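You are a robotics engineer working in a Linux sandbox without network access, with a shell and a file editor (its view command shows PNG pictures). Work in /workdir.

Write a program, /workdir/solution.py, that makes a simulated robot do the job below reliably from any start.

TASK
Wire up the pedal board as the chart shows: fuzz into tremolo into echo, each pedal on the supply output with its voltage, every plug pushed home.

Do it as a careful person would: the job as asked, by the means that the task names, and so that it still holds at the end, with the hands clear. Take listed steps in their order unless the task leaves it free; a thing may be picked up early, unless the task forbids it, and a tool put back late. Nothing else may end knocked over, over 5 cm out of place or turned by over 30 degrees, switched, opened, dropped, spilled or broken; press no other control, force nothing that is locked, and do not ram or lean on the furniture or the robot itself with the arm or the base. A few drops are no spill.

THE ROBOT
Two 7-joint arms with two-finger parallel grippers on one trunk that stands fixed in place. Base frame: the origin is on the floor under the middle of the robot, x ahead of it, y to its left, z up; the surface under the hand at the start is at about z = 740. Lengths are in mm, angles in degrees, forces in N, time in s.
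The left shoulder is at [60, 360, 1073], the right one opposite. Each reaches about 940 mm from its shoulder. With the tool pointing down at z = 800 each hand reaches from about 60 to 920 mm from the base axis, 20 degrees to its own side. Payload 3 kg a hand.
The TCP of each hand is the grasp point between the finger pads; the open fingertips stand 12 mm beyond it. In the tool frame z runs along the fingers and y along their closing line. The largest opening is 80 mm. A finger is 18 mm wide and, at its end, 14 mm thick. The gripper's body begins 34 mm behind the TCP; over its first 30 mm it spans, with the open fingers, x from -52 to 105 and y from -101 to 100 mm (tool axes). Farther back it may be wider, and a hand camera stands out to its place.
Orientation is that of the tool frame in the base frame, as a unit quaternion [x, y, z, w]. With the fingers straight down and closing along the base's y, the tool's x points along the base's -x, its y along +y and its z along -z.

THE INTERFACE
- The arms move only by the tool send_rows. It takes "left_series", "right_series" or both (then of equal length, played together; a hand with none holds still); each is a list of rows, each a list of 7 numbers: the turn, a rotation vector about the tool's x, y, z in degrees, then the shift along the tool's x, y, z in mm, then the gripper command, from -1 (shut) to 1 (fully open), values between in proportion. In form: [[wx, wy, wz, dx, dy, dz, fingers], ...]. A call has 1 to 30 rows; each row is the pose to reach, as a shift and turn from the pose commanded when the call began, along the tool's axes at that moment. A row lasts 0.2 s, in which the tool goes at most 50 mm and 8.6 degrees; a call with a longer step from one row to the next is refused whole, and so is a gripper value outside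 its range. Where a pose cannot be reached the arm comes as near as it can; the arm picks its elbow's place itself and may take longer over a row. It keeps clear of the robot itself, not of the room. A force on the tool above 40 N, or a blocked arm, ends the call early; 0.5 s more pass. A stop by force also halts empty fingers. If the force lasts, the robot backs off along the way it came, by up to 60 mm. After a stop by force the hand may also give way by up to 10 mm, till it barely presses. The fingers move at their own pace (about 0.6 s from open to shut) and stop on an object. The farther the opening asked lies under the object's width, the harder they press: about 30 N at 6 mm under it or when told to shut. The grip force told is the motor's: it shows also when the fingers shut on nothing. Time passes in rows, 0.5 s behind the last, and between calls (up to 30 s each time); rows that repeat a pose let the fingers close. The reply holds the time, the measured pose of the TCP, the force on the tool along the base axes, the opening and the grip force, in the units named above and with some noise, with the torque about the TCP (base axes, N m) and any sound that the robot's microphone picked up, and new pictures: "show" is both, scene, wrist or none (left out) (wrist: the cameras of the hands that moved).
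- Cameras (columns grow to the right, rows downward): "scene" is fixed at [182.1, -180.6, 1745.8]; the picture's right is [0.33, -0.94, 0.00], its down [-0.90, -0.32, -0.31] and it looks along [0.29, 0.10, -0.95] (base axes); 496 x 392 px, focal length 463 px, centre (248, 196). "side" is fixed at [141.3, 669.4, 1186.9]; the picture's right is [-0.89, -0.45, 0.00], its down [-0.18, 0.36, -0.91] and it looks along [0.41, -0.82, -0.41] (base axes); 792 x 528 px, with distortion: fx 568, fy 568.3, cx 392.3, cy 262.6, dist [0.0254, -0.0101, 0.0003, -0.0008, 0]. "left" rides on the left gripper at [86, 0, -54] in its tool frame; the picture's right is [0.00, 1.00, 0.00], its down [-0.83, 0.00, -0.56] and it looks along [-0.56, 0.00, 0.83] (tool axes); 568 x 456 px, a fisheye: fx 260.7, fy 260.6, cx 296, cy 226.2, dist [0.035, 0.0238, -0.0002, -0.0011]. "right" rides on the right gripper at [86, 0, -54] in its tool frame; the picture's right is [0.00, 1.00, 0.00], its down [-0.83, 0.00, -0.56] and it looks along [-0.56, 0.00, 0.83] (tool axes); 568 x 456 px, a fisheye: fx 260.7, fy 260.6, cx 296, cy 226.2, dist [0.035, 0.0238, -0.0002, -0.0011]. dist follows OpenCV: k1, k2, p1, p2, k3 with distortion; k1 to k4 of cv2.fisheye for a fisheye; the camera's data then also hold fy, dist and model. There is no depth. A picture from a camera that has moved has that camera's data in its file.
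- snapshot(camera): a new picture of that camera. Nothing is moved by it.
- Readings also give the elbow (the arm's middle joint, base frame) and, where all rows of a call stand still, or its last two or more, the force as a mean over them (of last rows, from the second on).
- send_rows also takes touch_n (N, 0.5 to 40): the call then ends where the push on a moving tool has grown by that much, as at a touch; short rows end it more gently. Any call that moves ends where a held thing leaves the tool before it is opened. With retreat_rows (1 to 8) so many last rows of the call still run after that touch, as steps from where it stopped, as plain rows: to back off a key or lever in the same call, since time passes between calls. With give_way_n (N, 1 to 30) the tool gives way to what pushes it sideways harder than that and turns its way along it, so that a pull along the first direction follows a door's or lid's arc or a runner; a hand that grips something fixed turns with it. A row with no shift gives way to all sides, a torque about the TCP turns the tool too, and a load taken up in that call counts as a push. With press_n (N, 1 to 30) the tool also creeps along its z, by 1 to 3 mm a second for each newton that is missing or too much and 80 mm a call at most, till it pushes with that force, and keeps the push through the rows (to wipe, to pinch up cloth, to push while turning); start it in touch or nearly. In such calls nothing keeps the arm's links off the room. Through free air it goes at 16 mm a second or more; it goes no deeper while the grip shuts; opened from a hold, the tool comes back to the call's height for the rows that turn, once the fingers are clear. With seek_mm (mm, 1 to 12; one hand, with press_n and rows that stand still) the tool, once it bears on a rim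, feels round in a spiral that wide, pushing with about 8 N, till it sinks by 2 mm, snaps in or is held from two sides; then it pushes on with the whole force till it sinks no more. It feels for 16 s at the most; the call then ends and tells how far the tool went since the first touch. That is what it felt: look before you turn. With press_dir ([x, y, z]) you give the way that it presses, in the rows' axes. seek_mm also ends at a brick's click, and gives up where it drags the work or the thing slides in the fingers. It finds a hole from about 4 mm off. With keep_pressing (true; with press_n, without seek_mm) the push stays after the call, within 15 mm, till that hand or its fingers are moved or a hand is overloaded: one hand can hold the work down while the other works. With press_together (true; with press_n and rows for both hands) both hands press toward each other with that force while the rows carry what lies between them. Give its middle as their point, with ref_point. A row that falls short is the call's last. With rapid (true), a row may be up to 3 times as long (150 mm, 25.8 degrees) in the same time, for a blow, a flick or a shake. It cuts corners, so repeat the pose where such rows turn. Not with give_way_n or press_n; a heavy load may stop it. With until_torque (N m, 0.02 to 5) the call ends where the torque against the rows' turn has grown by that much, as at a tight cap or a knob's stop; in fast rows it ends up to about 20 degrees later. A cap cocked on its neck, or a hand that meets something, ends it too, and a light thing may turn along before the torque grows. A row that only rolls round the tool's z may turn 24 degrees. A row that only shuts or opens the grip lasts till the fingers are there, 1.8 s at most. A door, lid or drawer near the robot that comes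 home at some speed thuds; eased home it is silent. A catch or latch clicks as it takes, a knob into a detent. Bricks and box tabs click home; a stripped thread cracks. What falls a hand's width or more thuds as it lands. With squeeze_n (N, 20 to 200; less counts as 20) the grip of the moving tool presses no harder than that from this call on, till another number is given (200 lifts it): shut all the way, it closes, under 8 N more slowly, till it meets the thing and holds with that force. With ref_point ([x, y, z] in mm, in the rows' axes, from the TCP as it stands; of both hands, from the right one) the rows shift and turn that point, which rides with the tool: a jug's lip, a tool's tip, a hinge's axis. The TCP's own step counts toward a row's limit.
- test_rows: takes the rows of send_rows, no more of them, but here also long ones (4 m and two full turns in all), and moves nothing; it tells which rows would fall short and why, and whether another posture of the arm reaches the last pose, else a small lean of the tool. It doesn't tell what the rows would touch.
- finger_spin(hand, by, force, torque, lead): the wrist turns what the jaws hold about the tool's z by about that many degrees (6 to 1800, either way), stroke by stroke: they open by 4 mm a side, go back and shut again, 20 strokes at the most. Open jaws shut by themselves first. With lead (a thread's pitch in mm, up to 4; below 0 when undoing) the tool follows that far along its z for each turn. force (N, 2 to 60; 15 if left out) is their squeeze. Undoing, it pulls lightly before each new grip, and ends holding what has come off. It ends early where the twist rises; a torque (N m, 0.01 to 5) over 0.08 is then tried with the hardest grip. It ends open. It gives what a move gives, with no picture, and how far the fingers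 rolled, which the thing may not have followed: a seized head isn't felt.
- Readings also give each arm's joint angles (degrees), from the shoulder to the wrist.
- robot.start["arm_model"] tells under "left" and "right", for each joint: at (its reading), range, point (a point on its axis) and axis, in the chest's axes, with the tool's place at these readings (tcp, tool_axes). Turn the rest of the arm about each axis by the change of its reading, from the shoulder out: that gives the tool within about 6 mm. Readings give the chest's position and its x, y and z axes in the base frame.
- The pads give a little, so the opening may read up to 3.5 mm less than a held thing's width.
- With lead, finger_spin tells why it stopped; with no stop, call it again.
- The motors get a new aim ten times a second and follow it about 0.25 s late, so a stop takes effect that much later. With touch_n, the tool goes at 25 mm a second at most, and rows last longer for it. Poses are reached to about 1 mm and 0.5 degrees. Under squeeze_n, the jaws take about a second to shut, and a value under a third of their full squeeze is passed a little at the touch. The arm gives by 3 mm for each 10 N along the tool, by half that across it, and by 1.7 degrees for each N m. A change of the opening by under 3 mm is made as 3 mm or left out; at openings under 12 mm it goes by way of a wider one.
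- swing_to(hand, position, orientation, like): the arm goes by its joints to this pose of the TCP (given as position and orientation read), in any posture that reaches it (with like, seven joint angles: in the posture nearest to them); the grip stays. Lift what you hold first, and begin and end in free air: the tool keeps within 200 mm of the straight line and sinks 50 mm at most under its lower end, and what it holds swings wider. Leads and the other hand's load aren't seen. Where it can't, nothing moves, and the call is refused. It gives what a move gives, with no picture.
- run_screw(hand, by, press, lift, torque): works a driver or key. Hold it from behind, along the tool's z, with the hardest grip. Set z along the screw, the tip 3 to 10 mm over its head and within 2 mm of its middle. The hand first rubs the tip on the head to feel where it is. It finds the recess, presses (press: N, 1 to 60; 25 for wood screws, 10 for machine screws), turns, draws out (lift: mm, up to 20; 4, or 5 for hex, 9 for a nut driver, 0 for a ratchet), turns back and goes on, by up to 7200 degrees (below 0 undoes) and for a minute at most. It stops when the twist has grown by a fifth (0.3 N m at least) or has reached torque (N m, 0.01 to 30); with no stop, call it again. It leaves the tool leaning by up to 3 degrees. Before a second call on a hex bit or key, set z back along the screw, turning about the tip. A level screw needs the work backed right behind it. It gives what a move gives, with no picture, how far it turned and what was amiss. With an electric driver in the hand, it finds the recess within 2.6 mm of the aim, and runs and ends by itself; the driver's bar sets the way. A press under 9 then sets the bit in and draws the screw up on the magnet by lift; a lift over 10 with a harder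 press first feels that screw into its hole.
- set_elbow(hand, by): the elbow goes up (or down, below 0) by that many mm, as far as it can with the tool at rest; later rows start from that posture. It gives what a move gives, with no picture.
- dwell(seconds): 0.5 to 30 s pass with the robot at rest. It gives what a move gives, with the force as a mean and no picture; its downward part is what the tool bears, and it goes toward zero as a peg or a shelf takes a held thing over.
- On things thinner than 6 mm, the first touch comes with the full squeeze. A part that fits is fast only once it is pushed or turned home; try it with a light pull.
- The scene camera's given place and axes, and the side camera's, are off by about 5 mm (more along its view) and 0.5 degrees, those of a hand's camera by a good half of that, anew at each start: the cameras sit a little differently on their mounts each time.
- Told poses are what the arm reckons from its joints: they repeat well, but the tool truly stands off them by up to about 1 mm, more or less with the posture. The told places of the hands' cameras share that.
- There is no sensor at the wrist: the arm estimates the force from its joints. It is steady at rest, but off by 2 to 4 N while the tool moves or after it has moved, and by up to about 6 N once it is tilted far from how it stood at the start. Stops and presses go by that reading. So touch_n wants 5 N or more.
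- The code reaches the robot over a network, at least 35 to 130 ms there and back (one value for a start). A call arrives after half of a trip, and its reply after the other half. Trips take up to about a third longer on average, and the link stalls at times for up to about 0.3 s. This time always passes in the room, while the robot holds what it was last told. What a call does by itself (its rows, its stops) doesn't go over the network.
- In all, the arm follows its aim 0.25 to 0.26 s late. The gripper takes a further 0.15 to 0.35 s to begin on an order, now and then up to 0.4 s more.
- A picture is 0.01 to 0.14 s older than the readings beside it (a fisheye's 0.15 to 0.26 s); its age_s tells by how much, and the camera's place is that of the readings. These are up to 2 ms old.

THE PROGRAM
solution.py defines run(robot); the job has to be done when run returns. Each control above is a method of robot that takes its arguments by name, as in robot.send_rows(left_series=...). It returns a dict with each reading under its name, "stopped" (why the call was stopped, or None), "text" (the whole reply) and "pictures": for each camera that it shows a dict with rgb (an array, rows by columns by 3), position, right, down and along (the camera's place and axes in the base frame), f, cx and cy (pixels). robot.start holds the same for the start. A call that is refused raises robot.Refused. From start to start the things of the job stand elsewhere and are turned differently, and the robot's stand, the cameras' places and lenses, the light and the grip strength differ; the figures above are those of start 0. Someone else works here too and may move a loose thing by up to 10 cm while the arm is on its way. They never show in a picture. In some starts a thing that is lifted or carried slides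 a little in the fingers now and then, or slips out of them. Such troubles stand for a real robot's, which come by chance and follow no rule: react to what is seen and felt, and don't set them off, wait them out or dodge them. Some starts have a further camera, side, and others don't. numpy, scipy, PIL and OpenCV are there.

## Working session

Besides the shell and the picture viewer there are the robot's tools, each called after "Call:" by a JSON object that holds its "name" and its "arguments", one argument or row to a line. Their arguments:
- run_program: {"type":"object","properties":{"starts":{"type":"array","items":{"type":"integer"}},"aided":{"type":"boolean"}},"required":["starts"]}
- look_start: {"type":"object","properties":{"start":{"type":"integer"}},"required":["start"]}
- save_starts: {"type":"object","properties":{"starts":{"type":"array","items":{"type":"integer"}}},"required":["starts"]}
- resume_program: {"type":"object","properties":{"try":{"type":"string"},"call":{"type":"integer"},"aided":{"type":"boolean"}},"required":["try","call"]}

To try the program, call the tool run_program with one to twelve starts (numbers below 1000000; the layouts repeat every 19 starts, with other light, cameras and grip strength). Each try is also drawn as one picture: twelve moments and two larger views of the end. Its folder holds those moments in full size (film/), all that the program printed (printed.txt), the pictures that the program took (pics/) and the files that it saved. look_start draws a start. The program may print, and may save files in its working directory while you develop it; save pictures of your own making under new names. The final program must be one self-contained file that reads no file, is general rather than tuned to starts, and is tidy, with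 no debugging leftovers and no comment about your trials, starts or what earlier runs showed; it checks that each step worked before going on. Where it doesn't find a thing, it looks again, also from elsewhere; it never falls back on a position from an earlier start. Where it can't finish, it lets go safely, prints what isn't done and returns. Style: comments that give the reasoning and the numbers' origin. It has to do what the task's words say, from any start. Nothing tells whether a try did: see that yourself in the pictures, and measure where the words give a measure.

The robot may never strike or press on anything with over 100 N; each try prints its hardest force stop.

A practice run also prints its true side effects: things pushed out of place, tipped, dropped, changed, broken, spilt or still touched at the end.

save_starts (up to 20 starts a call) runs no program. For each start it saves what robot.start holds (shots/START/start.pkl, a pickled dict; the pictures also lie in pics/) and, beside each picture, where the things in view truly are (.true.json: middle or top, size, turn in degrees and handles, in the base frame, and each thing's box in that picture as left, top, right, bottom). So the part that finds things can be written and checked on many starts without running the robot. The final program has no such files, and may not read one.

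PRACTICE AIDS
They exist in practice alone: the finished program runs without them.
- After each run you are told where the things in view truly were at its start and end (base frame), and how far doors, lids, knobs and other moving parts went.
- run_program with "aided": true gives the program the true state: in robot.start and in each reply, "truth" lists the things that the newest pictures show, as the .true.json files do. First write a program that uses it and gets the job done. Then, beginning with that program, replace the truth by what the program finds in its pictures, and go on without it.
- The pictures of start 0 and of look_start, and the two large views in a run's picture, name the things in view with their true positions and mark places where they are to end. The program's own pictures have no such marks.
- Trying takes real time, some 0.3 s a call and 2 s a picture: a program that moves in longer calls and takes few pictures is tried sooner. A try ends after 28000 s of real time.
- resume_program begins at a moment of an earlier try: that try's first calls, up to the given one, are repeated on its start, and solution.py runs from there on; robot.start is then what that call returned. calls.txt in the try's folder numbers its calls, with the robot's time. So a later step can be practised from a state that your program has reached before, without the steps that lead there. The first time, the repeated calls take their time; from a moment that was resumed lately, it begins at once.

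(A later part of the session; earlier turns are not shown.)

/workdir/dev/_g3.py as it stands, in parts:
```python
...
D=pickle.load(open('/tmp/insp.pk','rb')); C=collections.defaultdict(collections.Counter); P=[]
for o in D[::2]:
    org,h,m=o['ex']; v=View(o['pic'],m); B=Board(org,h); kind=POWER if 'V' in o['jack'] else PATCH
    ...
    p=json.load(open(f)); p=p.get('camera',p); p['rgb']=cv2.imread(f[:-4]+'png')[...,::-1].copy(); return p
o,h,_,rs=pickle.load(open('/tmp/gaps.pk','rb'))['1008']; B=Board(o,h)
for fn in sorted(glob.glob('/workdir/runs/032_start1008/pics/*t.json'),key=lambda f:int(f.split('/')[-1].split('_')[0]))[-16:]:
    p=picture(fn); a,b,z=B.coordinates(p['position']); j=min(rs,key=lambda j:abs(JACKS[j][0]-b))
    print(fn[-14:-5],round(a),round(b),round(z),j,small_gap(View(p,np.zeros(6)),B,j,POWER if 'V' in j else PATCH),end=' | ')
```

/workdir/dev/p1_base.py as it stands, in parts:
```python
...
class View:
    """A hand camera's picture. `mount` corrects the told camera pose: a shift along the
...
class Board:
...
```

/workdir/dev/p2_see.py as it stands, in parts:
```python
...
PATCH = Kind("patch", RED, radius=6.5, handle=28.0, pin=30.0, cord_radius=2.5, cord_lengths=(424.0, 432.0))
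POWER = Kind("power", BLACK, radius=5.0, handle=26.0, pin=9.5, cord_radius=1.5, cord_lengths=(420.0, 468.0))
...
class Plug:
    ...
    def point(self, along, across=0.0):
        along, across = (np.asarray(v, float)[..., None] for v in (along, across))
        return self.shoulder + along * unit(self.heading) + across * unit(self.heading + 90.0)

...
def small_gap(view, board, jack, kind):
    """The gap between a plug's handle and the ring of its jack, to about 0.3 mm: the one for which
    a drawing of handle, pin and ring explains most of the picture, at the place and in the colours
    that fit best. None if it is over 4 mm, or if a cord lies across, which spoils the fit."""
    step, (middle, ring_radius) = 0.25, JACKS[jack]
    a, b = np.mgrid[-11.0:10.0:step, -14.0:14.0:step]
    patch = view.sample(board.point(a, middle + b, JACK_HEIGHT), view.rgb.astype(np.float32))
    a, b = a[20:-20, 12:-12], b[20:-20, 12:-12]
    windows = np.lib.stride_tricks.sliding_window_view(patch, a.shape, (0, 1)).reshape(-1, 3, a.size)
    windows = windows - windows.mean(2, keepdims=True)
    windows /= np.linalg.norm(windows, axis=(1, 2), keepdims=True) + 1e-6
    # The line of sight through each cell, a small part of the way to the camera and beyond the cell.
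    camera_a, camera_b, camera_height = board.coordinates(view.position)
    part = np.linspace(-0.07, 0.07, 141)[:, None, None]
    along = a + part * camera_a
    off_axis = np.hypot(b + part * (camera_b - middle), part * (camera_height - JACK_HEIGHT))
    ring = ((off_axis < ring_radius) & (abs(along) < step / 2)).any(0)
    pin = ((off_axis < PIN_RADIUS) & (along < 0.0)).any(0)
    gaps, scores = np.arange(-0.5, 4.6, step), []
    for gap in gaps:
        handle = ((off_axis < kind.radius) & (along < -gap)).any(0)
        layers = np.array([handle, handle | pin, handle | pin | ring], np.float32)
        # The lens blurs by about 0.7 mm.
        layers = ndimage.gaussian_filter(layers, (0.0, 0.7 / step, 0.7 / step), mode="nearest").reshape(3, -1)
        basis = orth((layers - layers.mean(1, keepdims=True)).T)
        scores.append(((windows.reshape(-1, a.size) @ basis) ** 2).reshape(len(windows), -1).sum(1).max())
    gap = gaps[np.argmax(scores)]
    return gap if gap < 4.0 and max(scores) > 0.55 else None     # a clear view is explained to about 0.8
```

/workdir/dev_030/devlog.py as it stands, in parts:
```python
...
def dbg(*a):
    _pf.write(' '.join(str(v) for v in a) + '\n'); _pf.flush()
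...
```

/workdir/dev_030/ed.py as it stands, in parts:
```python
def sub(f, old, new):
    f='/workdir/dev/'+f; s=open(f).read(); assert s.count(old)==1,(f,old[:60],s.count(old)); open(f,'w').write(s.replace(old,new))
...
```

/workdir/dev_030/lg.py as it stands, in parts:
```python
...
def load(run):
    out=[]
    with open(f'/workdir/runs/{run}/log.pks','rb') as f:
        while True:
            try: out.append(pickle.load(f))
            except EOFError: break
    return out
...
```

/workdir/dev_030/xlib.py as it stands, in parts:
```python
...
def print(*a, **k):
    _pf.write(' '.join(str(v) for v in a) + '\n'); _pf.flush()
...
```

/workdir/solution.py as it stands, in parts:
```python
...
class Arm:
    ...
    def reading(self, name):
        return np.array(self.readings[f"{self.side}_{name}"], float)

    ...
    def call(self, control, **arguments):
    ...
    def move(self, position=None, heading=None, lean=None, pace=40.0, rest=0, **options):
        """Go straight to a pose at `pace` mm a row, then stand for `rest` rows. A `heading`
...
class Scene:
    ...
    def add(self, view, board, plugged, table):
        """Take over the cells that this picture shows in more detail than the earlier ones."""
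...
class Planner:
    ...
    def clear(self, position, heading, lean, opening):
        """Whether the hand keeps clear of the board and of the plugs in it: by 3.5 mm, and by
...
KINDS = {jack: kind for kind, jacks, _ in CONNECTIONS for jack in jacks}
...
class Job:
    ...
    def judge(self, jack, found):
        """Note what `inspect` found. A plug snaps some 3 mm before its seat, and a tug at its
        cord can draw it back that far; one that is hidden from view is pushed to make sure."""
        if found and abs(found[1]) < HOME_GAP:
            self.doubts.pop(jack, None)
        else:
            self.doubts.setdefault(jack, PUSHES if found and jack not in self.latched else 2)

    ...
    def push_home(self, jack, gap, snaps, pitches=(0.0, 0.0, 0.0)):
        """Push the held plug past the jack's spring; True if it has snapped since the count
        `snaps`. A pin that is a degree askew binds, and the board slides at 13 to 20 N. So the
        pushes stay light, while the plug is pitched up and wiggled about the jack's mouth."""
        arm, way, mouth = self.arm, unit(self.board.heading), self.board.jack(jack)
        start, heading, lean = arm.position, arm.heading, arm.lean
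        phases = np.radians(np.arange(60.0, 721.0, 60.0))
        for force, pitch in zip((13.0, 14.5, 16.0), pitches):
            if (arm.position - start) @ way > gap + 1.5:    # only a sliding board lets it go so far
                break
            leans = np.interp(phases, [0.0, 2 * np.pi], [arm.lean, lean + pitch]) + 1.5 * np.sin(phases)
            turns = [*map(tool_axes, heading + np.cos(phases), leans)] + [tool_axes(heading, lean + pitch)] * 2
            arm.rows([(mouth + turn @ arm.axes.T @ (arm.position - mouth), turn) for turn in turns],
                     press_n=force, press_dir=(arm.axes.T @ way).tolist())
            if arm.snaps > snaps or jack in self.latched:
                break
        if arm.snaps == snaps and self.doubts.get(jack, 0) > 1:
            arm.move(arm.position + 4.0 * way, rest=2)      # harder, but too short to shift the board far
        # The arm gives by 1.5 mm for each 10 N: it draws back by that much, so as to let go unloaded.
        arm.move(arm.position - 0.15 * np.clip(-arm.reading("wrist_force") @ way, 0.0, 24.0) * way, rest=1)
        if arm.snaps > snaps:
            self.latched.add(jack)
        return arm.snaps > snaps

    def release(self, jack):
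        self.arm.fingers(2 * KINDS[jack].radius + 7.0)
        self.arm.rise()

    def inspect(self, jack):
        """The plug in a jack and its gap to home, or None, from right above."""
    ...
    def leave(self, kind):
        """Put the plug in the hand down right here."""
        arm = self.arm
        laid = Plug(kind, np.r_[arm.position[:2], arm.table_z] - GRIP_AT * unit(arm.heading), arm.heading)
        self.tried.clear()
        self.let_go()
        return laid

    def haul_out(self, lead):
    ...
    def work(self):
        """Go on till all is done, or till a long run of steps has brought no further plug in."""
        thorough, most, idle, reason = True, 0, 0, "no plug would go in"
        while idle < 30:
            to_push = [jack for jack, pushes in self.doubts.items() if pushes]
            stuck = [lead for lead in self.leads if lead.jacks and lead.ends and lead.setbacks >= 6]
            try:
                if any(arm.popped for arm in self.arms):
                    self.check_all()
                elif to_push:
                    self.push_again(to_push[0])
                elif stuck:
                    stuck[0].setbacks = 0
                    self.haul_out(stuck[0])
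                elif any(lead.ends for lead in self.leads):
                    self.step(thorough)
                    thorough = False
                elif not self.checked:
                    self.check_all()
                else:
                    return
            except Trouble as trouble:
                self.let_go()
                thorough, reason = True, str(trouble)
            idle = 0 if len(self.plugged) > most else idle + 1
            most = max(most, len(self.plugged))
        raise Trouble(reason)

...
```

```bash
cd /workdir; sed -n 380,415p dev/p4_job.py; cat dev/devlog.py dev/devjob.py dev/build.sh dev/final.py dev/ed.py; cat dev/home.py; diff dev_030/p4_job.py dev/p4_job.py
```

```text
        self.robot.tag = 'jack'  #D
        b, seen = JACKS[jack][0], set()
        for side in (-np.sign(b), np.sign(b)):
            seen |= self.refit(self.look(-65.0, b + 55.0 * side, CARRY, 0.0, lean, arms=[self.arm]))
            if jack in seen:
                return True
        dbg('    jack not seen', len(seen))
        return len(seen) >= 2

    def insert(self, jack, tip, lean):
        """Feel for the hole with the pin, whose `tip` is given in tool axes, and push it in.
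        Gives whether it is inside, and how much higher than expected the hand found the hole."""
        arm, kind, heading = self.arm, KINDS[jack], self.board.heading
        way = unit(heading)
        home = self.board.jack(jack) + (SEAT + kind.pin) * way - tool_axes(heading, lean) @ tip
        before = home - (kind.pin + 7.0) * way
        self.carry(np.r_[(before - 8.0 * way)[:2], arm.table_z + HOVER], heading, lean)
        arm.move(before - 8.0 * way, pace=12.0, touch_n=10.0)
        arm.go(before, heading, lean, pace=4.0, rest=1)
        dbg('    pre', '', arm.reading('opening'), arm.reading('wrist_force'), arm.reading('joint angles'))
        snaps = arm.snaps
        # 9 N slide the pin in as far as the jack's spring.
        arm.rows([(arm.position, arm.axes)] * 3, press_n=9.0, seek_mm=5.0, press_dir=(arm.axes.T @ way).tolist())
        depth = kind.pin + (arm.position - home) @ way
        dbg('    seek depth', round(depth, 1), 'off', np.array(self.board.coordinates(arm.position)) - self.board.coordinates(home), arm.snaps - snaps)
        # A pin that catches on the rim tips the plug in the fingers, and the hand then finds the
        # hole too high or too low. Each push levels it some more; a power plug mostly droops.
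        risen = arm.position[2] - home[2]
        tipped = np.clip(np.degrees(np.arctan2(risen, kind.pin - depth - GRIP_AT)), -7.0, 10.0)
        pitches = tipped * np.array([0.5, 1.0, 1.4]) if abs(risen) > 1.3 else np.arange(3) * 5.0 * (kind is POWER)
        if depth >= 1.0 and self.push_home(jack, kind.pin - depth, snaps, pitches):
            return True, risen
        # Without a snap, only a pin that is well inside holds the plug up till the next push.
        short, *aside = np.subtract(self.board.coordinates(home), self.board.coordinates(arm.position))
        inside = -2.0 < short < kind.pin - 8.0 and np.hypot(*aside) < 3.5
        dbg('      no snap', round(short, 1), np.round(aside, 1), inside)


# ---- development only ----
import pickle as _pickle, time as _time, builtins as _b
_pf = open('out.txt', 'w')
def dbg(*a):
    _pf.write(' '.join(str(v) for v in a) + '\n'); _pf.flush()
np.set_printoptions(precision=1, suppress=True, linewidth=200)
class Logged:
    def __init__(s, robot):
        s._r = robot; s.start = robot.start; s.Refused = robot.Refused; s.n = 0; s.k = 0; s.e = 0; s.tag = ''; s.last = dict(robot.start); s.extra = {}
        s.f = open('log.pks', 'wb')
    def __getattr__(s, name):
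        def f(**kw):
            r = getattr(s._r, name)(**kw)
            if name != 'test_rows':
                s.n += 1
                s.last.update(r)
                if r.get('pictures'):
                    _pickle.dump((s.tag, s.n, {k: v for k, v in s.last.items() if k != 'arm_model'}, dict(s.extra)), s.f); s.f.flush(); s.k += len(r["pictures"]); s.e += 1
                if r.get('stopped') or r.get('heard'): dbg('      call', s.n, name, 't', r['clock'], r.get('heard', ''), '|', (r.get('stopped') or '')[:130])
            return r
        return f

def _truth(self): return [t for t in self.robot.last.get('truth', []) if 'plug' in t['name']]
def _note(self):
    self.robot.extra[self.arm.side] = (self.board.origin, self.board.heading, self.arm.mount); self.robot.extra['plugged'] = set(self.plugged)
def _ab(self, p):
    if p is None: return '-'
    a, b, _ = self.board.coordinates(p.shoulder); return '(%d,%d,%d)' % (a, b, wrapped(p.heading - self.board.heading))
def _report(self, found):
    dbg('SURVEY', round(self.arm.readings['clock']), 'pic', self.robot.e, 'board', self.board.origin[:2], round(self.board.heading, 1), ' | '.join(l.kind.name[1] + ' ' + ' '.join(self.ab(e) + ('' if e in self.lying else '?') + ('' if e is None or e.score > .7 else '%.2f' % e.score) for e in l.ends) for l in self.leads if l.ends), 'extra', [self.ab(p) for k in found for p in found[k] if p not in self.lying])
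    im = render(self.scene, self.lying); cv2.imwrite('scene%03d.jpg' % self.robot.e, im[..., ::-1])
def render(sc, plugs):
    w = np.argwhere(sc.detail > 0); lo, hi = w.min(0), w.max(0); l = sc.layers[lo[0]:hi[0], lo[1]:hi[1]]
    im = np.ascontiguousarray(np.clip(l[...,RED,None]*[255,40,40]+l[...,METAL,None]*[60,200,255]*(1-l[...,BLACK,None])+l[...,BARE,None]*[230,220,190]+l[...,HIDDEN,None]*[90,90,130]+np.clip(1-l.sum(2),0,1)[...,None]*[60,120,60],0,255).astype(np.uint8))
    P = lambda p: (int(round(p[1]-sc.CORNER[1]-lo[1])), int(round(p[0]-sc.CORNER[0]-lo[0])))
    for p in plugs: cv2.line(im, P(p.point(-p.kind.handle)), P(p.point(0)), (0,255,0), 1); cv2.circle(im, P(p.point(0)), 3, (0,160,0), 1)
    return im[::-1, ::-1]
def _inhand(self, plug):
    T = _truth(self); arm = self.arm
    if not T: return ''
    t = min(T, key=lambda u: np.linalg.norm(np.array(u['centre']) - arm.position))
    return '%s yaw %d tilt %s' % (arm.axes.T @ (np.array(t['centre']) - arm.position), wrapped(2 * (t['yaw'] - 90 - arm.heading)) / 2, t['tilt'])
def _seated(self, jack):
    T = _truth(self)
    if not T: return ''
    t = min(T, key=lambda u: np.linalg.norm(np.array(u['centre']) - self.board.jack(jack)))
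    return np.array(self.board.coordinates(t['centre'])) - [-3.4 if 'red' in t['name'] else -13.8, JACKS[jack][0], 40]
def _final(self):
    dbg('END plugged', len(self.plugged), 'doubts', self.doubts, 'clock', round(self.arm.readings['clock']), 'pics', self.robot.k)
Job.note, Job.ab, Job.report, Job.inhand, Job.seated, Job.final = _note, _ab, _report, _inhand, _seated, _final
cd /workdir/dev; cat p1_base.py p2_see.py p3_plan.py p4_job.py devlog.py devjob.py > ../solution.py; python3 -m py_compile ../solution.py
# builds the final solution.py from p1..p4 without the development lines
import re,py_compile,sys
src=''.join(open(f'/workdir/dev/{p}.py').read() for p in ('p1_base','p2_see','p3_plan','p4_job'))
lines=[l for l in src.split('\n') if not (l.rstrip().endswith('#D') or 'dbg(' in l)]
out='\n'.join(lines).rstrip('\n')+'\n'
out=out.replace('''            except Trouble as trouble:
                if not attempts_left:''','''            except Trouble:
                if not attempts_left:''')
path=sys.argv[1] if len(sys.argv)>1 else '/workdir/solution.py'
open(path,'w').write(out); py_compile.compile(path,doraise=True); print(len(lines),'lines; longest',max(map(len,lines)))
def sub(f, old, new):
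    f='/workdir/dev/'+f; s=open(f).read(); assert s.count(old)==1,(f,old[:60],s.count(old)); open(f,'w').write(s.replace(old,new))
def between(f, start, end, new):
    f='/workdir/dev/'+f; s=open(f).read(); i=s.index(start); j=s.index(end,i); open(f,'w').write(s[:i]+new+s[j:])
# usage: python3 home.py < lines "start: r x y r x y ... " ; depth residuals of the ten plugs and their jack assignment
import sys,re,numpy as np
from scipy.optimize import least_squares
J={"s9":197,"s12":165,"s18":133,"eIN":86,"e12":55,"f9":-55,"fOUT":-86,"tIN":-134,"t18":-165,"tOUT":-196}
order=sorted(J,key=J.get)
for l in sys.stdin:
    if not l.strip(): continue
    name,rest=l.split(':'); v=np.array(rest.replace(',',' ').split(),float).reshape(10,2)   # 4 red then 6 black, in lead pairs
    rank=np.argsort(np.argsort(v[:,1])); names=[order[r] for r in rank]
    P=np.array([[-3.4 if i<4 else -13.8,J[n]] for i,n in enumerate(names)])
    def f(p): c,s=np.cos(p[2]),np.sin(p[2]); return ((v-p[:2])@np.array([[c,-s],[s,c]])-P).ravel()
    r=least_squares(f,[*v.mean(0),0]).fun.reshape(10,2)
    pairs={frozenset(names[i:i+2]) for i in range(0,10,2)}
    ok=pairs=={frozenset(p) for p in (("tIN","fOUT"),("tOUT","eIN"),("s9","f9"),("s12","e12"),("s18","t18"))}
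    print(name,'wiring ok' if ok else ('WRONG',names),'depth off %.1f..%.1f'%(r[:,0].min(),r[:,0].max()),'side %.1f'%abs(r[:,1]).max())
23c23
< HOME_GAP = 1.2      # about as well as the gap under a handle can be seen
---
> HOME_GAP = 0.9      # a plug on its seat is seen with a gap of 0 to 0.7 mm
120,121c120,121
<         found = self.inspect(jack)
<         if found is None:
---
>         plug, gap = self.inspect(jack)
>         if plug is None and gap is None:
124c124
<             self.judge(jack, found)
---
>             self.judge(jack, gap)
126,127c126,127
<     def judge(self, jack, found):
<         """Note what `inspect` found. A plug snaps some 3 mm before its seat, and a tug at its
---
>     def judge(self, jack, gap):
>         """Note the gap that `inspect` found. A plug snaps some 3 mm before its seat, and a tug at its
129c129
<         if found and abs(found[1]) < HOME_GAP:
---
>         if gap is not None and gap < HOME_GAP:
132c132
<             self.doubts.setdefault(jack, PUSHES if found and jack not in self.latched else 2)
---
>             self.doubts.setdefault(jack, 3 if gap is None or jack in self.latched else PUSHES)
359,361c359
<         """Carry the plug to its jack and push it in. False if it is still in the hand, outside."""
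<         arm, kind, b = self.arm, plug.kind, JACKS[jack][0]
<         ahead = -move.along + above_axis * np.tan(np.radians(move.lean))    # the shoulder, of the TCP
---
>         """Carry the plug to its jack and push it in. False if it is still outside."""
363,364c361,362
<         waypoint = self.board.point(-150.0, b, CARRY)
<         if arm.reaches(waypoint, self.board.heading, move.lean):
---
>         waypoint = self.board.point(-150.0, JACKS[jack][0], CARRY)
>         if self.arm.reaches(waypoint, self.board.heading, move.lean):
365a364,379
>         if not self.sights(jack, move.lean):
>             return False
>         ahead = plug.kind.pin - move.along + above_axis * np.tan(np.radians(move.lean))
>         tip, axes = np.array([ahead, 0.0, -above_axis - 0.5]), tool_axes(0.0, move.lean)
>         inside, risen = self.insert(jack, tip @ axes, move.lean)
>         if inside or plug.kind is PATCH or not 1.3 < risen < 5.0:
>             return inside
>         # A stiff cord can stand a light plug on its nose by 20 degrees, which puts its pin a mere
>         # 2 mm lower. So it is offered once more, from a hand that leans to make up for that.
>         lean = min(move.lean + 10.0 + 2.0 * risen, 22.0)
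>         dbg('    RETRY leaning', round(lean, 1))
>         return self.sights(jack, move.lean) and self.insert(jack, (tip - risen * UP) @ axes, lean)[0]
> 
>     def sights(self, jack, lean):
>         """Whether the jack is seen, with the plug in the hand. The hand hides what is straight before
>         it, so it looks from the side. If a cord hides the jack's own ring, two others tell as well."""
367,369c381
<         # The hand hides what is straight before it, so it looks from the side. If a cord hides
<         # the jack's own ring, two others tell as well where it is.
<         seen = set()
---
>         b, seen = JACKS[jack][0], set()
371c383
<             seen |= self.refit(self.look(-65.0, b + 55.0 * side, CARRY, 0.0, move.lean, arms=[arm]))
---
>             seen |= self.refit(self.look(-65.0, b + 55.0 * side, CARRY, 0.0, lean, arms=[self.arm]))
373,378c385,394
<                 break
<         if jack not in seen and len(seen) < 2:
<             dbg('    jack not seen')
<             return False
<         way = unit(self.board.heading)
<         home = self.board.jack(jack) + (SEAT - ahead) * way + (above_axis + 0.5) * UP
---
>                 return True
>         dbg('    jack not seen', len(seen))
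>         return len(seen) >= 2
> 
>     def insert(self, jack, tip, lean):
>         """Feel for the hole with the pin, whose `tip` is given in tool axes, and push it in.
>         Gives whether it is inside, and how much higher than expected the hand found the hole."""
>         arm, kind, heading = self.arm, KINDS[jack], self.board.heading
>         way = unit(heading)
>         home = self.board.jack(jack) + (SEAT + kind.pin) * way - tool_axes(heading, lean) @ tip
380c396
<         self.carry(np.r_[(before - 8.0 * way)[:2], arm.table_z + HOVER], self.board.heading, move.lean)
---
>         self.carry(np.r_[(before - 8.0 * way)[:2], arm.table_z + HOVER], heading, lean)
382,384c398,399
<         self.robot.tag = 'pre'  #D
<         arm.go(before, self.board.heading, move.lean, pace=4.0, rest=1)
<         dbg('    pre', self.inhand(plug), arm.reading('opening'), arm.reading('wrist_force'), arm.reading('joint angles'))
---
>         arm.go(before, heading, lean, pace=4.0, rest=1)
>         dbg('    pre', '', arm.reading('opening'), arm.reading('wrist_force'), arm.reading('joint angles'))
395,401c410,416
<         if depth < 1.0 or not self.push_home(jack, kind.pin - depth, snaps, pitches):
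<             # Without a snap, only a pin that is well inside holds the plug up till the next push.
<             short, *aside = np.subtract(self.board.coordinates(home), self.board.coordinates(arm.position))
<             inside = -2.0 < short < kind.pin - 8.0 and np.hypot(*aside) < 3.5
<             dbg('      no snap', round(short, 1), np.round(aside, 1), inside)
<             if not inside and not arm.move(before - 8.0 * way, pace=5.0, touch_n=14.0)["stopped"]:
<                 return False
---
>         if depth >= 1.0 and self.push_home(jack, kind.pin - depth, snaps, pitches):
>             return True, risen
>         # Without a snap, only a pin that is well inside holds the plug up till the next push.
>         short, *aside = np.subtract(self.board.coordinates(home), self.board.coordinates(arm.position))
>         inside = -2.0 < short < kind.pin - 8.0 and np.hypot(*aside) < 3.5
>         dbg('      no snap', round(short, 1), np.round(aside, 1), inside)
>         if inside or arm.move(before - 8.0 * way, pace=5.0, touch_n=14.0)["stopped"]:
403,404c418,420
<         self.release(jack)
<         return True
---
>             return True, risen
>         self.board = Board(self.board.origin + max(-short, 0.0) * way, heading)     # it has slid at least so far
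>         return False, risen
437c453
<         """The plug in a jack and its gap to home, or None, from right above."""
---
>         """From right above: the plug in a jack and its gap to home. Each is None if it is not seen."""
439c455
<         sightings = []
---
>         kind, b, plug = KINDS[jack], JACKS[jack][0], None
441,447c457,464
<             b = JACKS[jack][0] - np.sign(JACKS[jack][0]) * aside
<             found = plug_in_jack(self.look(5.0, b, 110.0, 0.0, -20.0), self.board, jack, KINDS[jack])
<             self.note(); dbg('    INSPECT', jack, found and '%.1f %.2f' % (found[1], found[0].score), self.seated(jack))  #D
<             if found and abs(found[1]) < HOME_GAP:
<                 return found
<             sightings += [found] if found else []
<         return max(sightings, key=lambda found: found[0].score, default=None)
---
>             view = self.look(5.0, b - np.sign(b) * aside, 110.0, 0.0, -20.0)
>             plug = plug or plug_in_jack(view, self.board, jack, kind)
>             gap = small_gap(view, self.board, jack, kind)
>             self.note(); dbg('    INSPECT', jack, gap, plug and round(SEAT - self.board.coordinates(plug.shoulder)[0], 1), self.seated(jack))  #D
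>             if gap is not None:
>                 return plug, gap
>         gap = SEAT - self.board.coordinates(plug.shoulder)[0] if plug else 0.0     # to 1 or 2 mm only
>         return plug, gap if gap > 3.0 else None
455,457c472,474
<         # If cords hide the plug, the fingers feel for it halfway between loose and home.
<         halfway = Plug(kind, self.board.point(SEAT - 4.0, JACKS[jack][0], JACK_HEIGHT), self.board.heading)
<         plug, gap = self.inspect(jack) or (halfway, 4.0)
---
>         plug, gap = self.inspect(jack)
>         gap = 4.0 if gap is None else gap       # if cords hide it: halfway between loose and home
>         plug = plug or Plug(kind, self.board.point(SEAT - gap, JACKS[jack][0], JACK_HEIGHT), self.board.heading)
480d496
<             was_latched = jack in self.latched
483,486c499,501
<             if was_latched:     # a snap and a further push count more than a gap seen among cords
<                 del self.doubts[jack]
<             else:
<                 self.judge(jack, self.inspect(jack))
---
>             _, gap = self.inspect(jack)
>             # Where cords hide the gap, the snap and this further push have to do.
>             self.judge(jack, 0.0 if gap is None and jack in self.latched else gap)
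579a595
>             self.release(jack)
592c608
<             self.judge(jack, self.inspect(jack))
---
>             self.judge(jack, self.inspect(jack)[1])
```

```bash
cd /workdir/dev; cat > _e.py <<'EOF'
from ed import *
sub('p4_job.py','''            if gap is not None:
                return plug, gap
''','''            if gap is not None and (plug or gap < 2.5):     # an empty jack fits a wide gap, too
                return plug, gap
''')
EOF
python3 _e.py; sed -i 's/round(a),round(b),round(z)/round(float(a)),round(float(b)),round(float(z))/' _g3.py; sed -i 's/^for o in D\[::2\]:/for o in D[::40]:/' _g3.py; python3 _g3.py; ls /workdir/shots | head -3; f=$(ls /workdir/shots/*/pics/*scene.true.json | head -1); head -c 900 $f; grep -h -A6 "seek depth" /workdir/runs/031_start228/out.txt | head -60
```

```text
power {0.0: 3, 0.25: 2, 0.5: 2, 1.0: 1}
patch {0.0: 4}
empty patch {None: 4}
empty power {np.float64(3.25): 1, np.float64(3.5): 2, np.float64(3.75): 1}
coarse - fine [-3.3 -0.9  0.5  1.4  1.9]
418_right -68 -21 191 fuzz 9 V 3.5 | 419_right -70 51 190 echo 12 V None | 420_right -72 82 191 echo IN None | 421_right -90 113 191 supply 18 V None | 422_right -71 88 191 echo IN None | 423_right -91 144 190 supply 18 V None | 424_right -91 104 190 echo IN None | /427_left -73 193 191 supply 9 V None | /428_left -205 -7 163 fuzz 9 V None | 431_right -64 -171 190 tremolo 18 V 0.25 | 432_right -66 -130 191 tremolo IN 0.25 | 442_right -205 -8 162 fuzz 9 V None | 443_right -89 113 190 supply 18 V None | 444_right -68 87 191 echo IN None | 453_right -203 -8 164 fuzz 9 V 1.25 | /457_left -88 169 191 supply 12 V None | 0
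1
10
{"time_s": 0.0, "things": [{"name": "red patch lead", "centre": [476.0, 98.0, 743.0], "corners": [[445.0, 202.0, 746.0], [472.0, 8.0, 742.0], [505.0, 12.0, 744.0], [485.0, 205.0, 746.0]], "top_z": 746.0, "box": [132, 157, 220, 193]}, {"name": "red patch plug", "centre": [442.0, 233.0, 746.0], "size": [13.0, 13.0, 68.0], "yaw": -175.0, "tilt": 90, "foot_top_z": [738.0, 754.0], "box": [104, 166, 132, 175]}, {"name": "red patch plug", "centre": [482.0, 237.0, 746.0], "size": [13.0, 13.0, 68.0], "yaw": -175.0, "tilt": 90, "foot_top_z": [738.0, 754.0], "box": [110, 150, 137, 159]}, {"name": "red patch lead", "centre": [364.0, 89.0, 744.0], "corners": [[334.0, 192.0, 746.0], [356.0, 1.0, 742.0], [394.0, 5.0, 742.0], [374.0, 195.0, 746.0]], "top_z": 746.0, "box": [115, 202, 205, 241]}, {"name": "red patch plug", "centre": [332.0, 224.0, 746.0], "size": [13.0, 13.0, 68.0], "yaw": -176.0, "tilt":    seek depth 11.0 off [-19.   -0.9  -1.8] 0
      push 13.0 -9.9 F [-11.1  -4.3   2.8] 0 pitch -1.5 
      push 14.5 -6.6 F [-10.3  -3.7   4.2] 0 pitch -3.0 
      call 70 send_rows t 214.1 snap | 
      push 16.0 1.6 F [-14.1  -2.2   4.8] 1 pitch -4.3 
  identify patch 3 of 3 cost 31 traces 0 
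  identify power 6 of 6 cost 26 traces 0 
--
    seek depth 19.2 off [-10.8  -0.5  -0.1] 0
      push 13.0 -9.7 F [-14.8  -4.5   4.9] 0 pitch 0.0 
      push 14.5 -4.1 F [-11.7  -3.5   4.4] 0 pitch 0.0 
      call 93 send_rows t 284.8 snap | 
      push 16.0 0.7 F [-19.4  -4.9   7. ] 1 pitch 0.0 
  identify patch 2 of 2 cost 4 traces 0 
  identify power 6 of 6 cost 30 traces 0 
--
    seek depth 2.6 off [-6.9 -0.3  1.3] 0
      push 13.0 -5.7 F [-13.8  -4.7   5. ] 0 pitch 0.0 
      push 14.5 -7.0 F [-16.1  -4.4   6.7] 0 pitch 5.0 
      push 16.0 -6.1 F [-15.3  -3.7   6.2] 0 pitch 10.0 
      no snap 6.1 [0.3 3.7] False
    lay at (-85,120,0)
      call 158 send_rows t 480.3  | stopped in row 6 (right hand): the force on the tool changed by as much as was asked; the commanded pose now lies on the row's lin
--
    seek depth 5.0 off [-4.5 -0.9 -0.2] 0
      call 179 send_rows t 552.6 snap | 
      push 13.0 0.4 F [-12.9   0.7   4.9] 1 pitch 0.0 
  identify patch 2 of 2 cost 2 traces 0 
  identify power 5 of 5 cost 22 traces 0 
SURVEY 566 pic 66 board [548.6  -5.3] 4.4 o (-186,-383,170) (-193,-422,170) | o (-250,-305,-168) (-242,-344,-168) | o (-150,177,40) | a (-141,323,81) (-118,290,82) extra []
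    option power (-150,177,40) supply 18 V -2.0 plug in 5.1
--
    seek depth 6.0 off [-3.5 -2.7 -1.2] 0
      call 200 send_rows t 622.2 snap | 
      push 13.0 2.7 F [-11.7  -0.3   3.7] 1 pitch 0.0 
  identify patch 2 of 2 cost 49 traces 2 
  identify power 4 of 4 cost 20 traces 0 
SURVEY 636 pic 72 board [548.6  -5.1] 4.4 o (-186,-382,169) (-194,-421,170) | o (-250,-304,-169) (-243,-344,-168) | a (-126,308,87) (-96,284,73) extra []
    option patch (-96,284,73) tremolo OUT 28.7 lay aside 4.0
--
    seek depth 17.9 off [-12.1  -0.8   0.1] 0
      push 13.0 -9.3 F [-12.8  -2.1   3.6] 0 pitch 0.0 
      push 14.5 -1.9 F [-11.1  -2.1   1.6] 0 pitch 0.0 
      call 224 send_rows t 705.9 snap | 
      push 16.0 1.2 F [-16.4  -4.1   4.6] 1 pitch 0.0 
  identify patch 1 of 1 cost 25 traces 0 
  identify power 4 of 4 cost 13 traces 0 
--
    seek depth 19.2 off [-10.8  -1.2  -0.4] 0
      push 13.0 -8.8 F [-12.3  -4.4   2.4] 0 pitch 0.0 
      call 246 send_rows t 771.6 snap | 
      push 14.5 0.9 F [-10.5  -3.    3.7] 1 pitch 0.0 
  identify power 4 of 4 cost 16 traces 0 
SURVEY 785 pic 84 board [548.3  -5.1] 4.4 o (-186,-383,170) (-193,-422,169) | o (-250,-305,-168) (-242,-344,-168) extra []
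    option power (-250,-305,-168) fuzz 9 V 36.8 plug in 0.6
--
    seek depth 4.6 off [-4.9 -0.2  4.9] 0
      push 13.0 -5.6 F [-15.   -3.7   6.2] 0 pitch 5.0 
      push 14.5 -4.7 F [-17.   -4.2   5.9] 0 pitch 10.0 
      call 275 send_rows t 866.7 snap | 
```

```bash
cd /workdir/runs/032_start1008/pics; python3 -c "
import cv2,numpy as np,glob
fs=[glob.glob(n+'_*t.png')[0] for n in ('418','419','420','421','443','444')]
ims=[cv2.resize(cv2.imread(f)[60:330,130:460],None,fx=1.5,fy=1.5,interpolation=cv2.INTER_CUBIC) for f in fs]
cv2.imwrite('/workdir/view/a.png',np.vstack([np.hstack(ims[:3]),np.hstack(ims[3:])]))"
```

```text
(no output)
```

View /workdir/view/a.png

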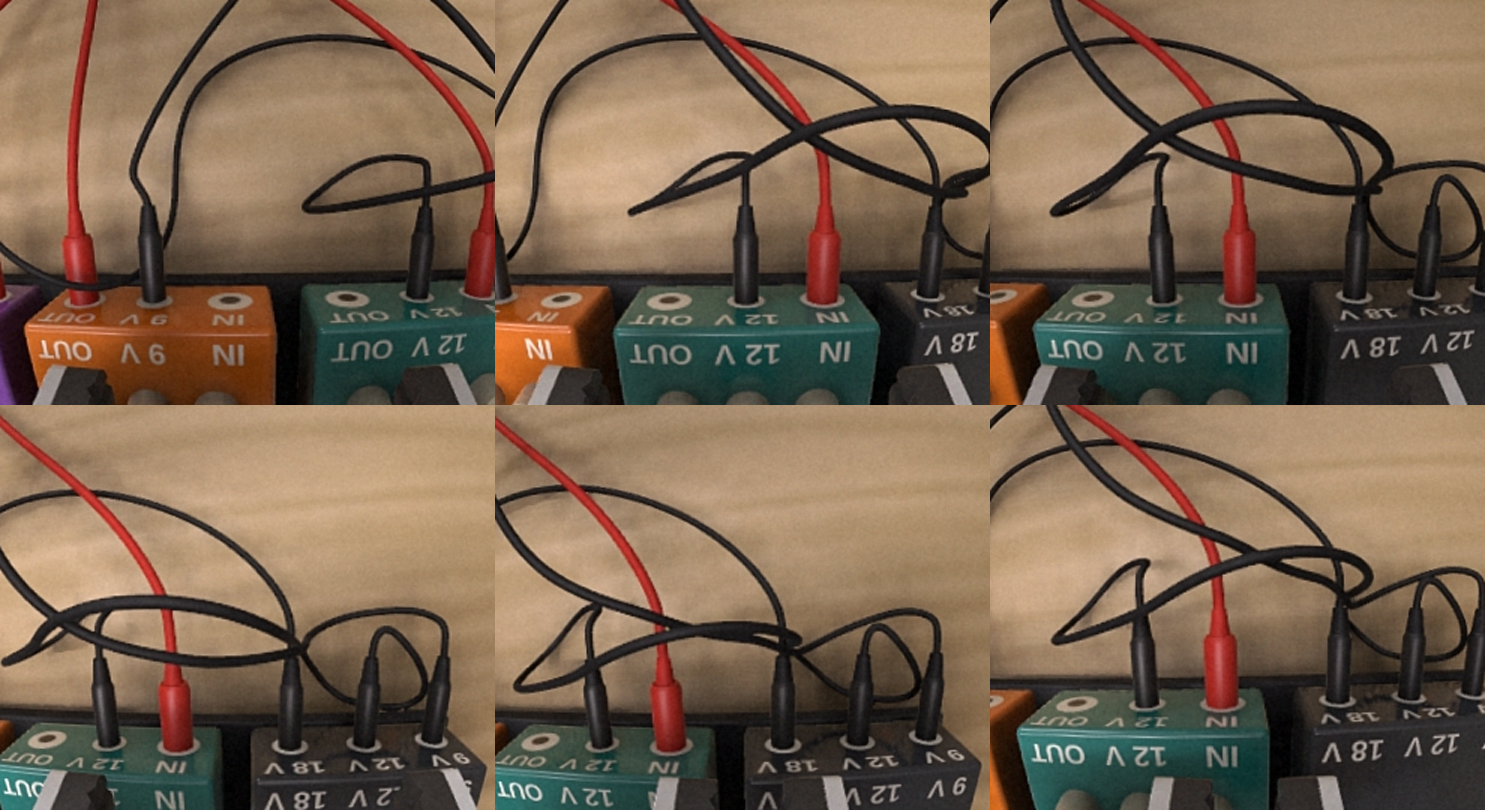

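```bash
cd /workdir/dev; cat > _g4.py <<'EOF'
import pickle,sys,time,json,glob,collections,numpy as np,cv2
exec(open('p1_base.py').read()+open('p2_see.py').read().replace("    return gap if gap < 4.0 and max(scores) > 0.55 else None","    return gap,max(scores)"))
def picture(f):
    p=json.load(open(f)); p=p.get('camera',p); p['rgb']=cv2.imread(f[:-4]+'png')[...,::-1].copy(); return p
o,h,_,rs=pickle.load(open('/tmp/gaps.pk','rb'))['1008']; B=Board(o,h); print(o,h)
for n,j in (('418','fuzz 9 V'),('419','echo 12 V'),('420','echo IN'),('421','supply 18 V'),('443','supply 18 V'),('443','supply 12 V'),('444','echo IN')):
    p=picture(glob.glob(f'/workdir/runs/032_start1008/pics/{n}_*t.json')[0]); v=View(p,np.zeros(6))
    R=[(small_gap(v,Board(B.point(da,db),h),j,POWER if 'V' in j else PATCH),da,db) for da in (-16,-8,0,8,16) for db in (-10,-5,0,5,10)]
    print(n,j,max(R,key=lambda r:r[0][1]))
EOF
python3 _g4.py
```

```text
[ 692.19844649 -122.78984855  740.        ] -10.57355169891242
418 fuzz 9 V ((np.float64(1.0), np.float32(0.8511677)), -8, -5)
419 echo 12 V ((np.float64(-0.25), np.float32(0.7973353)), -8, 0)
420 echo IN ((np.float64(0.0), np.float32(0.83226323)), -16, 0)
421 supply 18 V ((np.float64(0.0), np.float32(0.90321857)), -16, -5)
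443 supply 18 V ((np.float64(0.0), np.float32(0.90225685)), -16, -5)
443 supply 12 V ((np.float64(0.0), np.float32(0.88395596)), -16, -5)
444 echo IN ((np.float64(0.25), np.float32(0.8112717)), -8, -5)
```

```bash
cd /workdir/dev; sh build.sh; python3 - <<'EOF'
s=open('/workdir/solution.py').read()
old=s[s.index("        # The arm gives by 1.5 mm for each 10 N: it draws back"):s.index("        if arm.snaps > snaps:\n            self.latched.add(jack)")]
new='''        variant = 1 if jack in self.plugged else (len(self.plugged) + int(self.board.origin[0])) % 3
        def st(tag):
            arm.call("snapshot", camera=arm.side)
            dbg('      X', tag, variant, kind_name, 'at %.1f' % ((arm.position - start) @ way - gap), 'F %.1f' % (-arm.reading("wrist_force") @ way), 'Fz %.1f' % arm.reading("wrist_force")[2], self.seated(jack))
        kind_name = KINDS[jack].name
        st('pushed')
        if variant == 1 and (arm.snaps > snaps or jack in self.latched):
            arm.move(arm.position + 1.5 * way, rest=2)
            st('stroke')
        arm.move(arm.position - (0.15, 0.08, 0.35)[variant] * np.clip(-arm.reading("wrist_force") @ way, 0.0, 24.0) * way, rest=1)
        st('drawn')
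'''
s=s.replace(old,new)
s=s.replace('''            self.tried.clear()
            self.release(jack)
''','''            self.tried.clear()
            self.release(jack)
            self.judge(jack, self.inspect(jack)[1])
''')
s=s.replace('''                elif stuck:
''','''                elif len(self.plugged) >= 5 or self.arm.readings['clock'] > 650:
                    return
                elif stuck:
''')
open('/workdir/solution.py','w').write(s)
EOF
python3 -m py_compile ../solution.py
```

```text
(no output)
```

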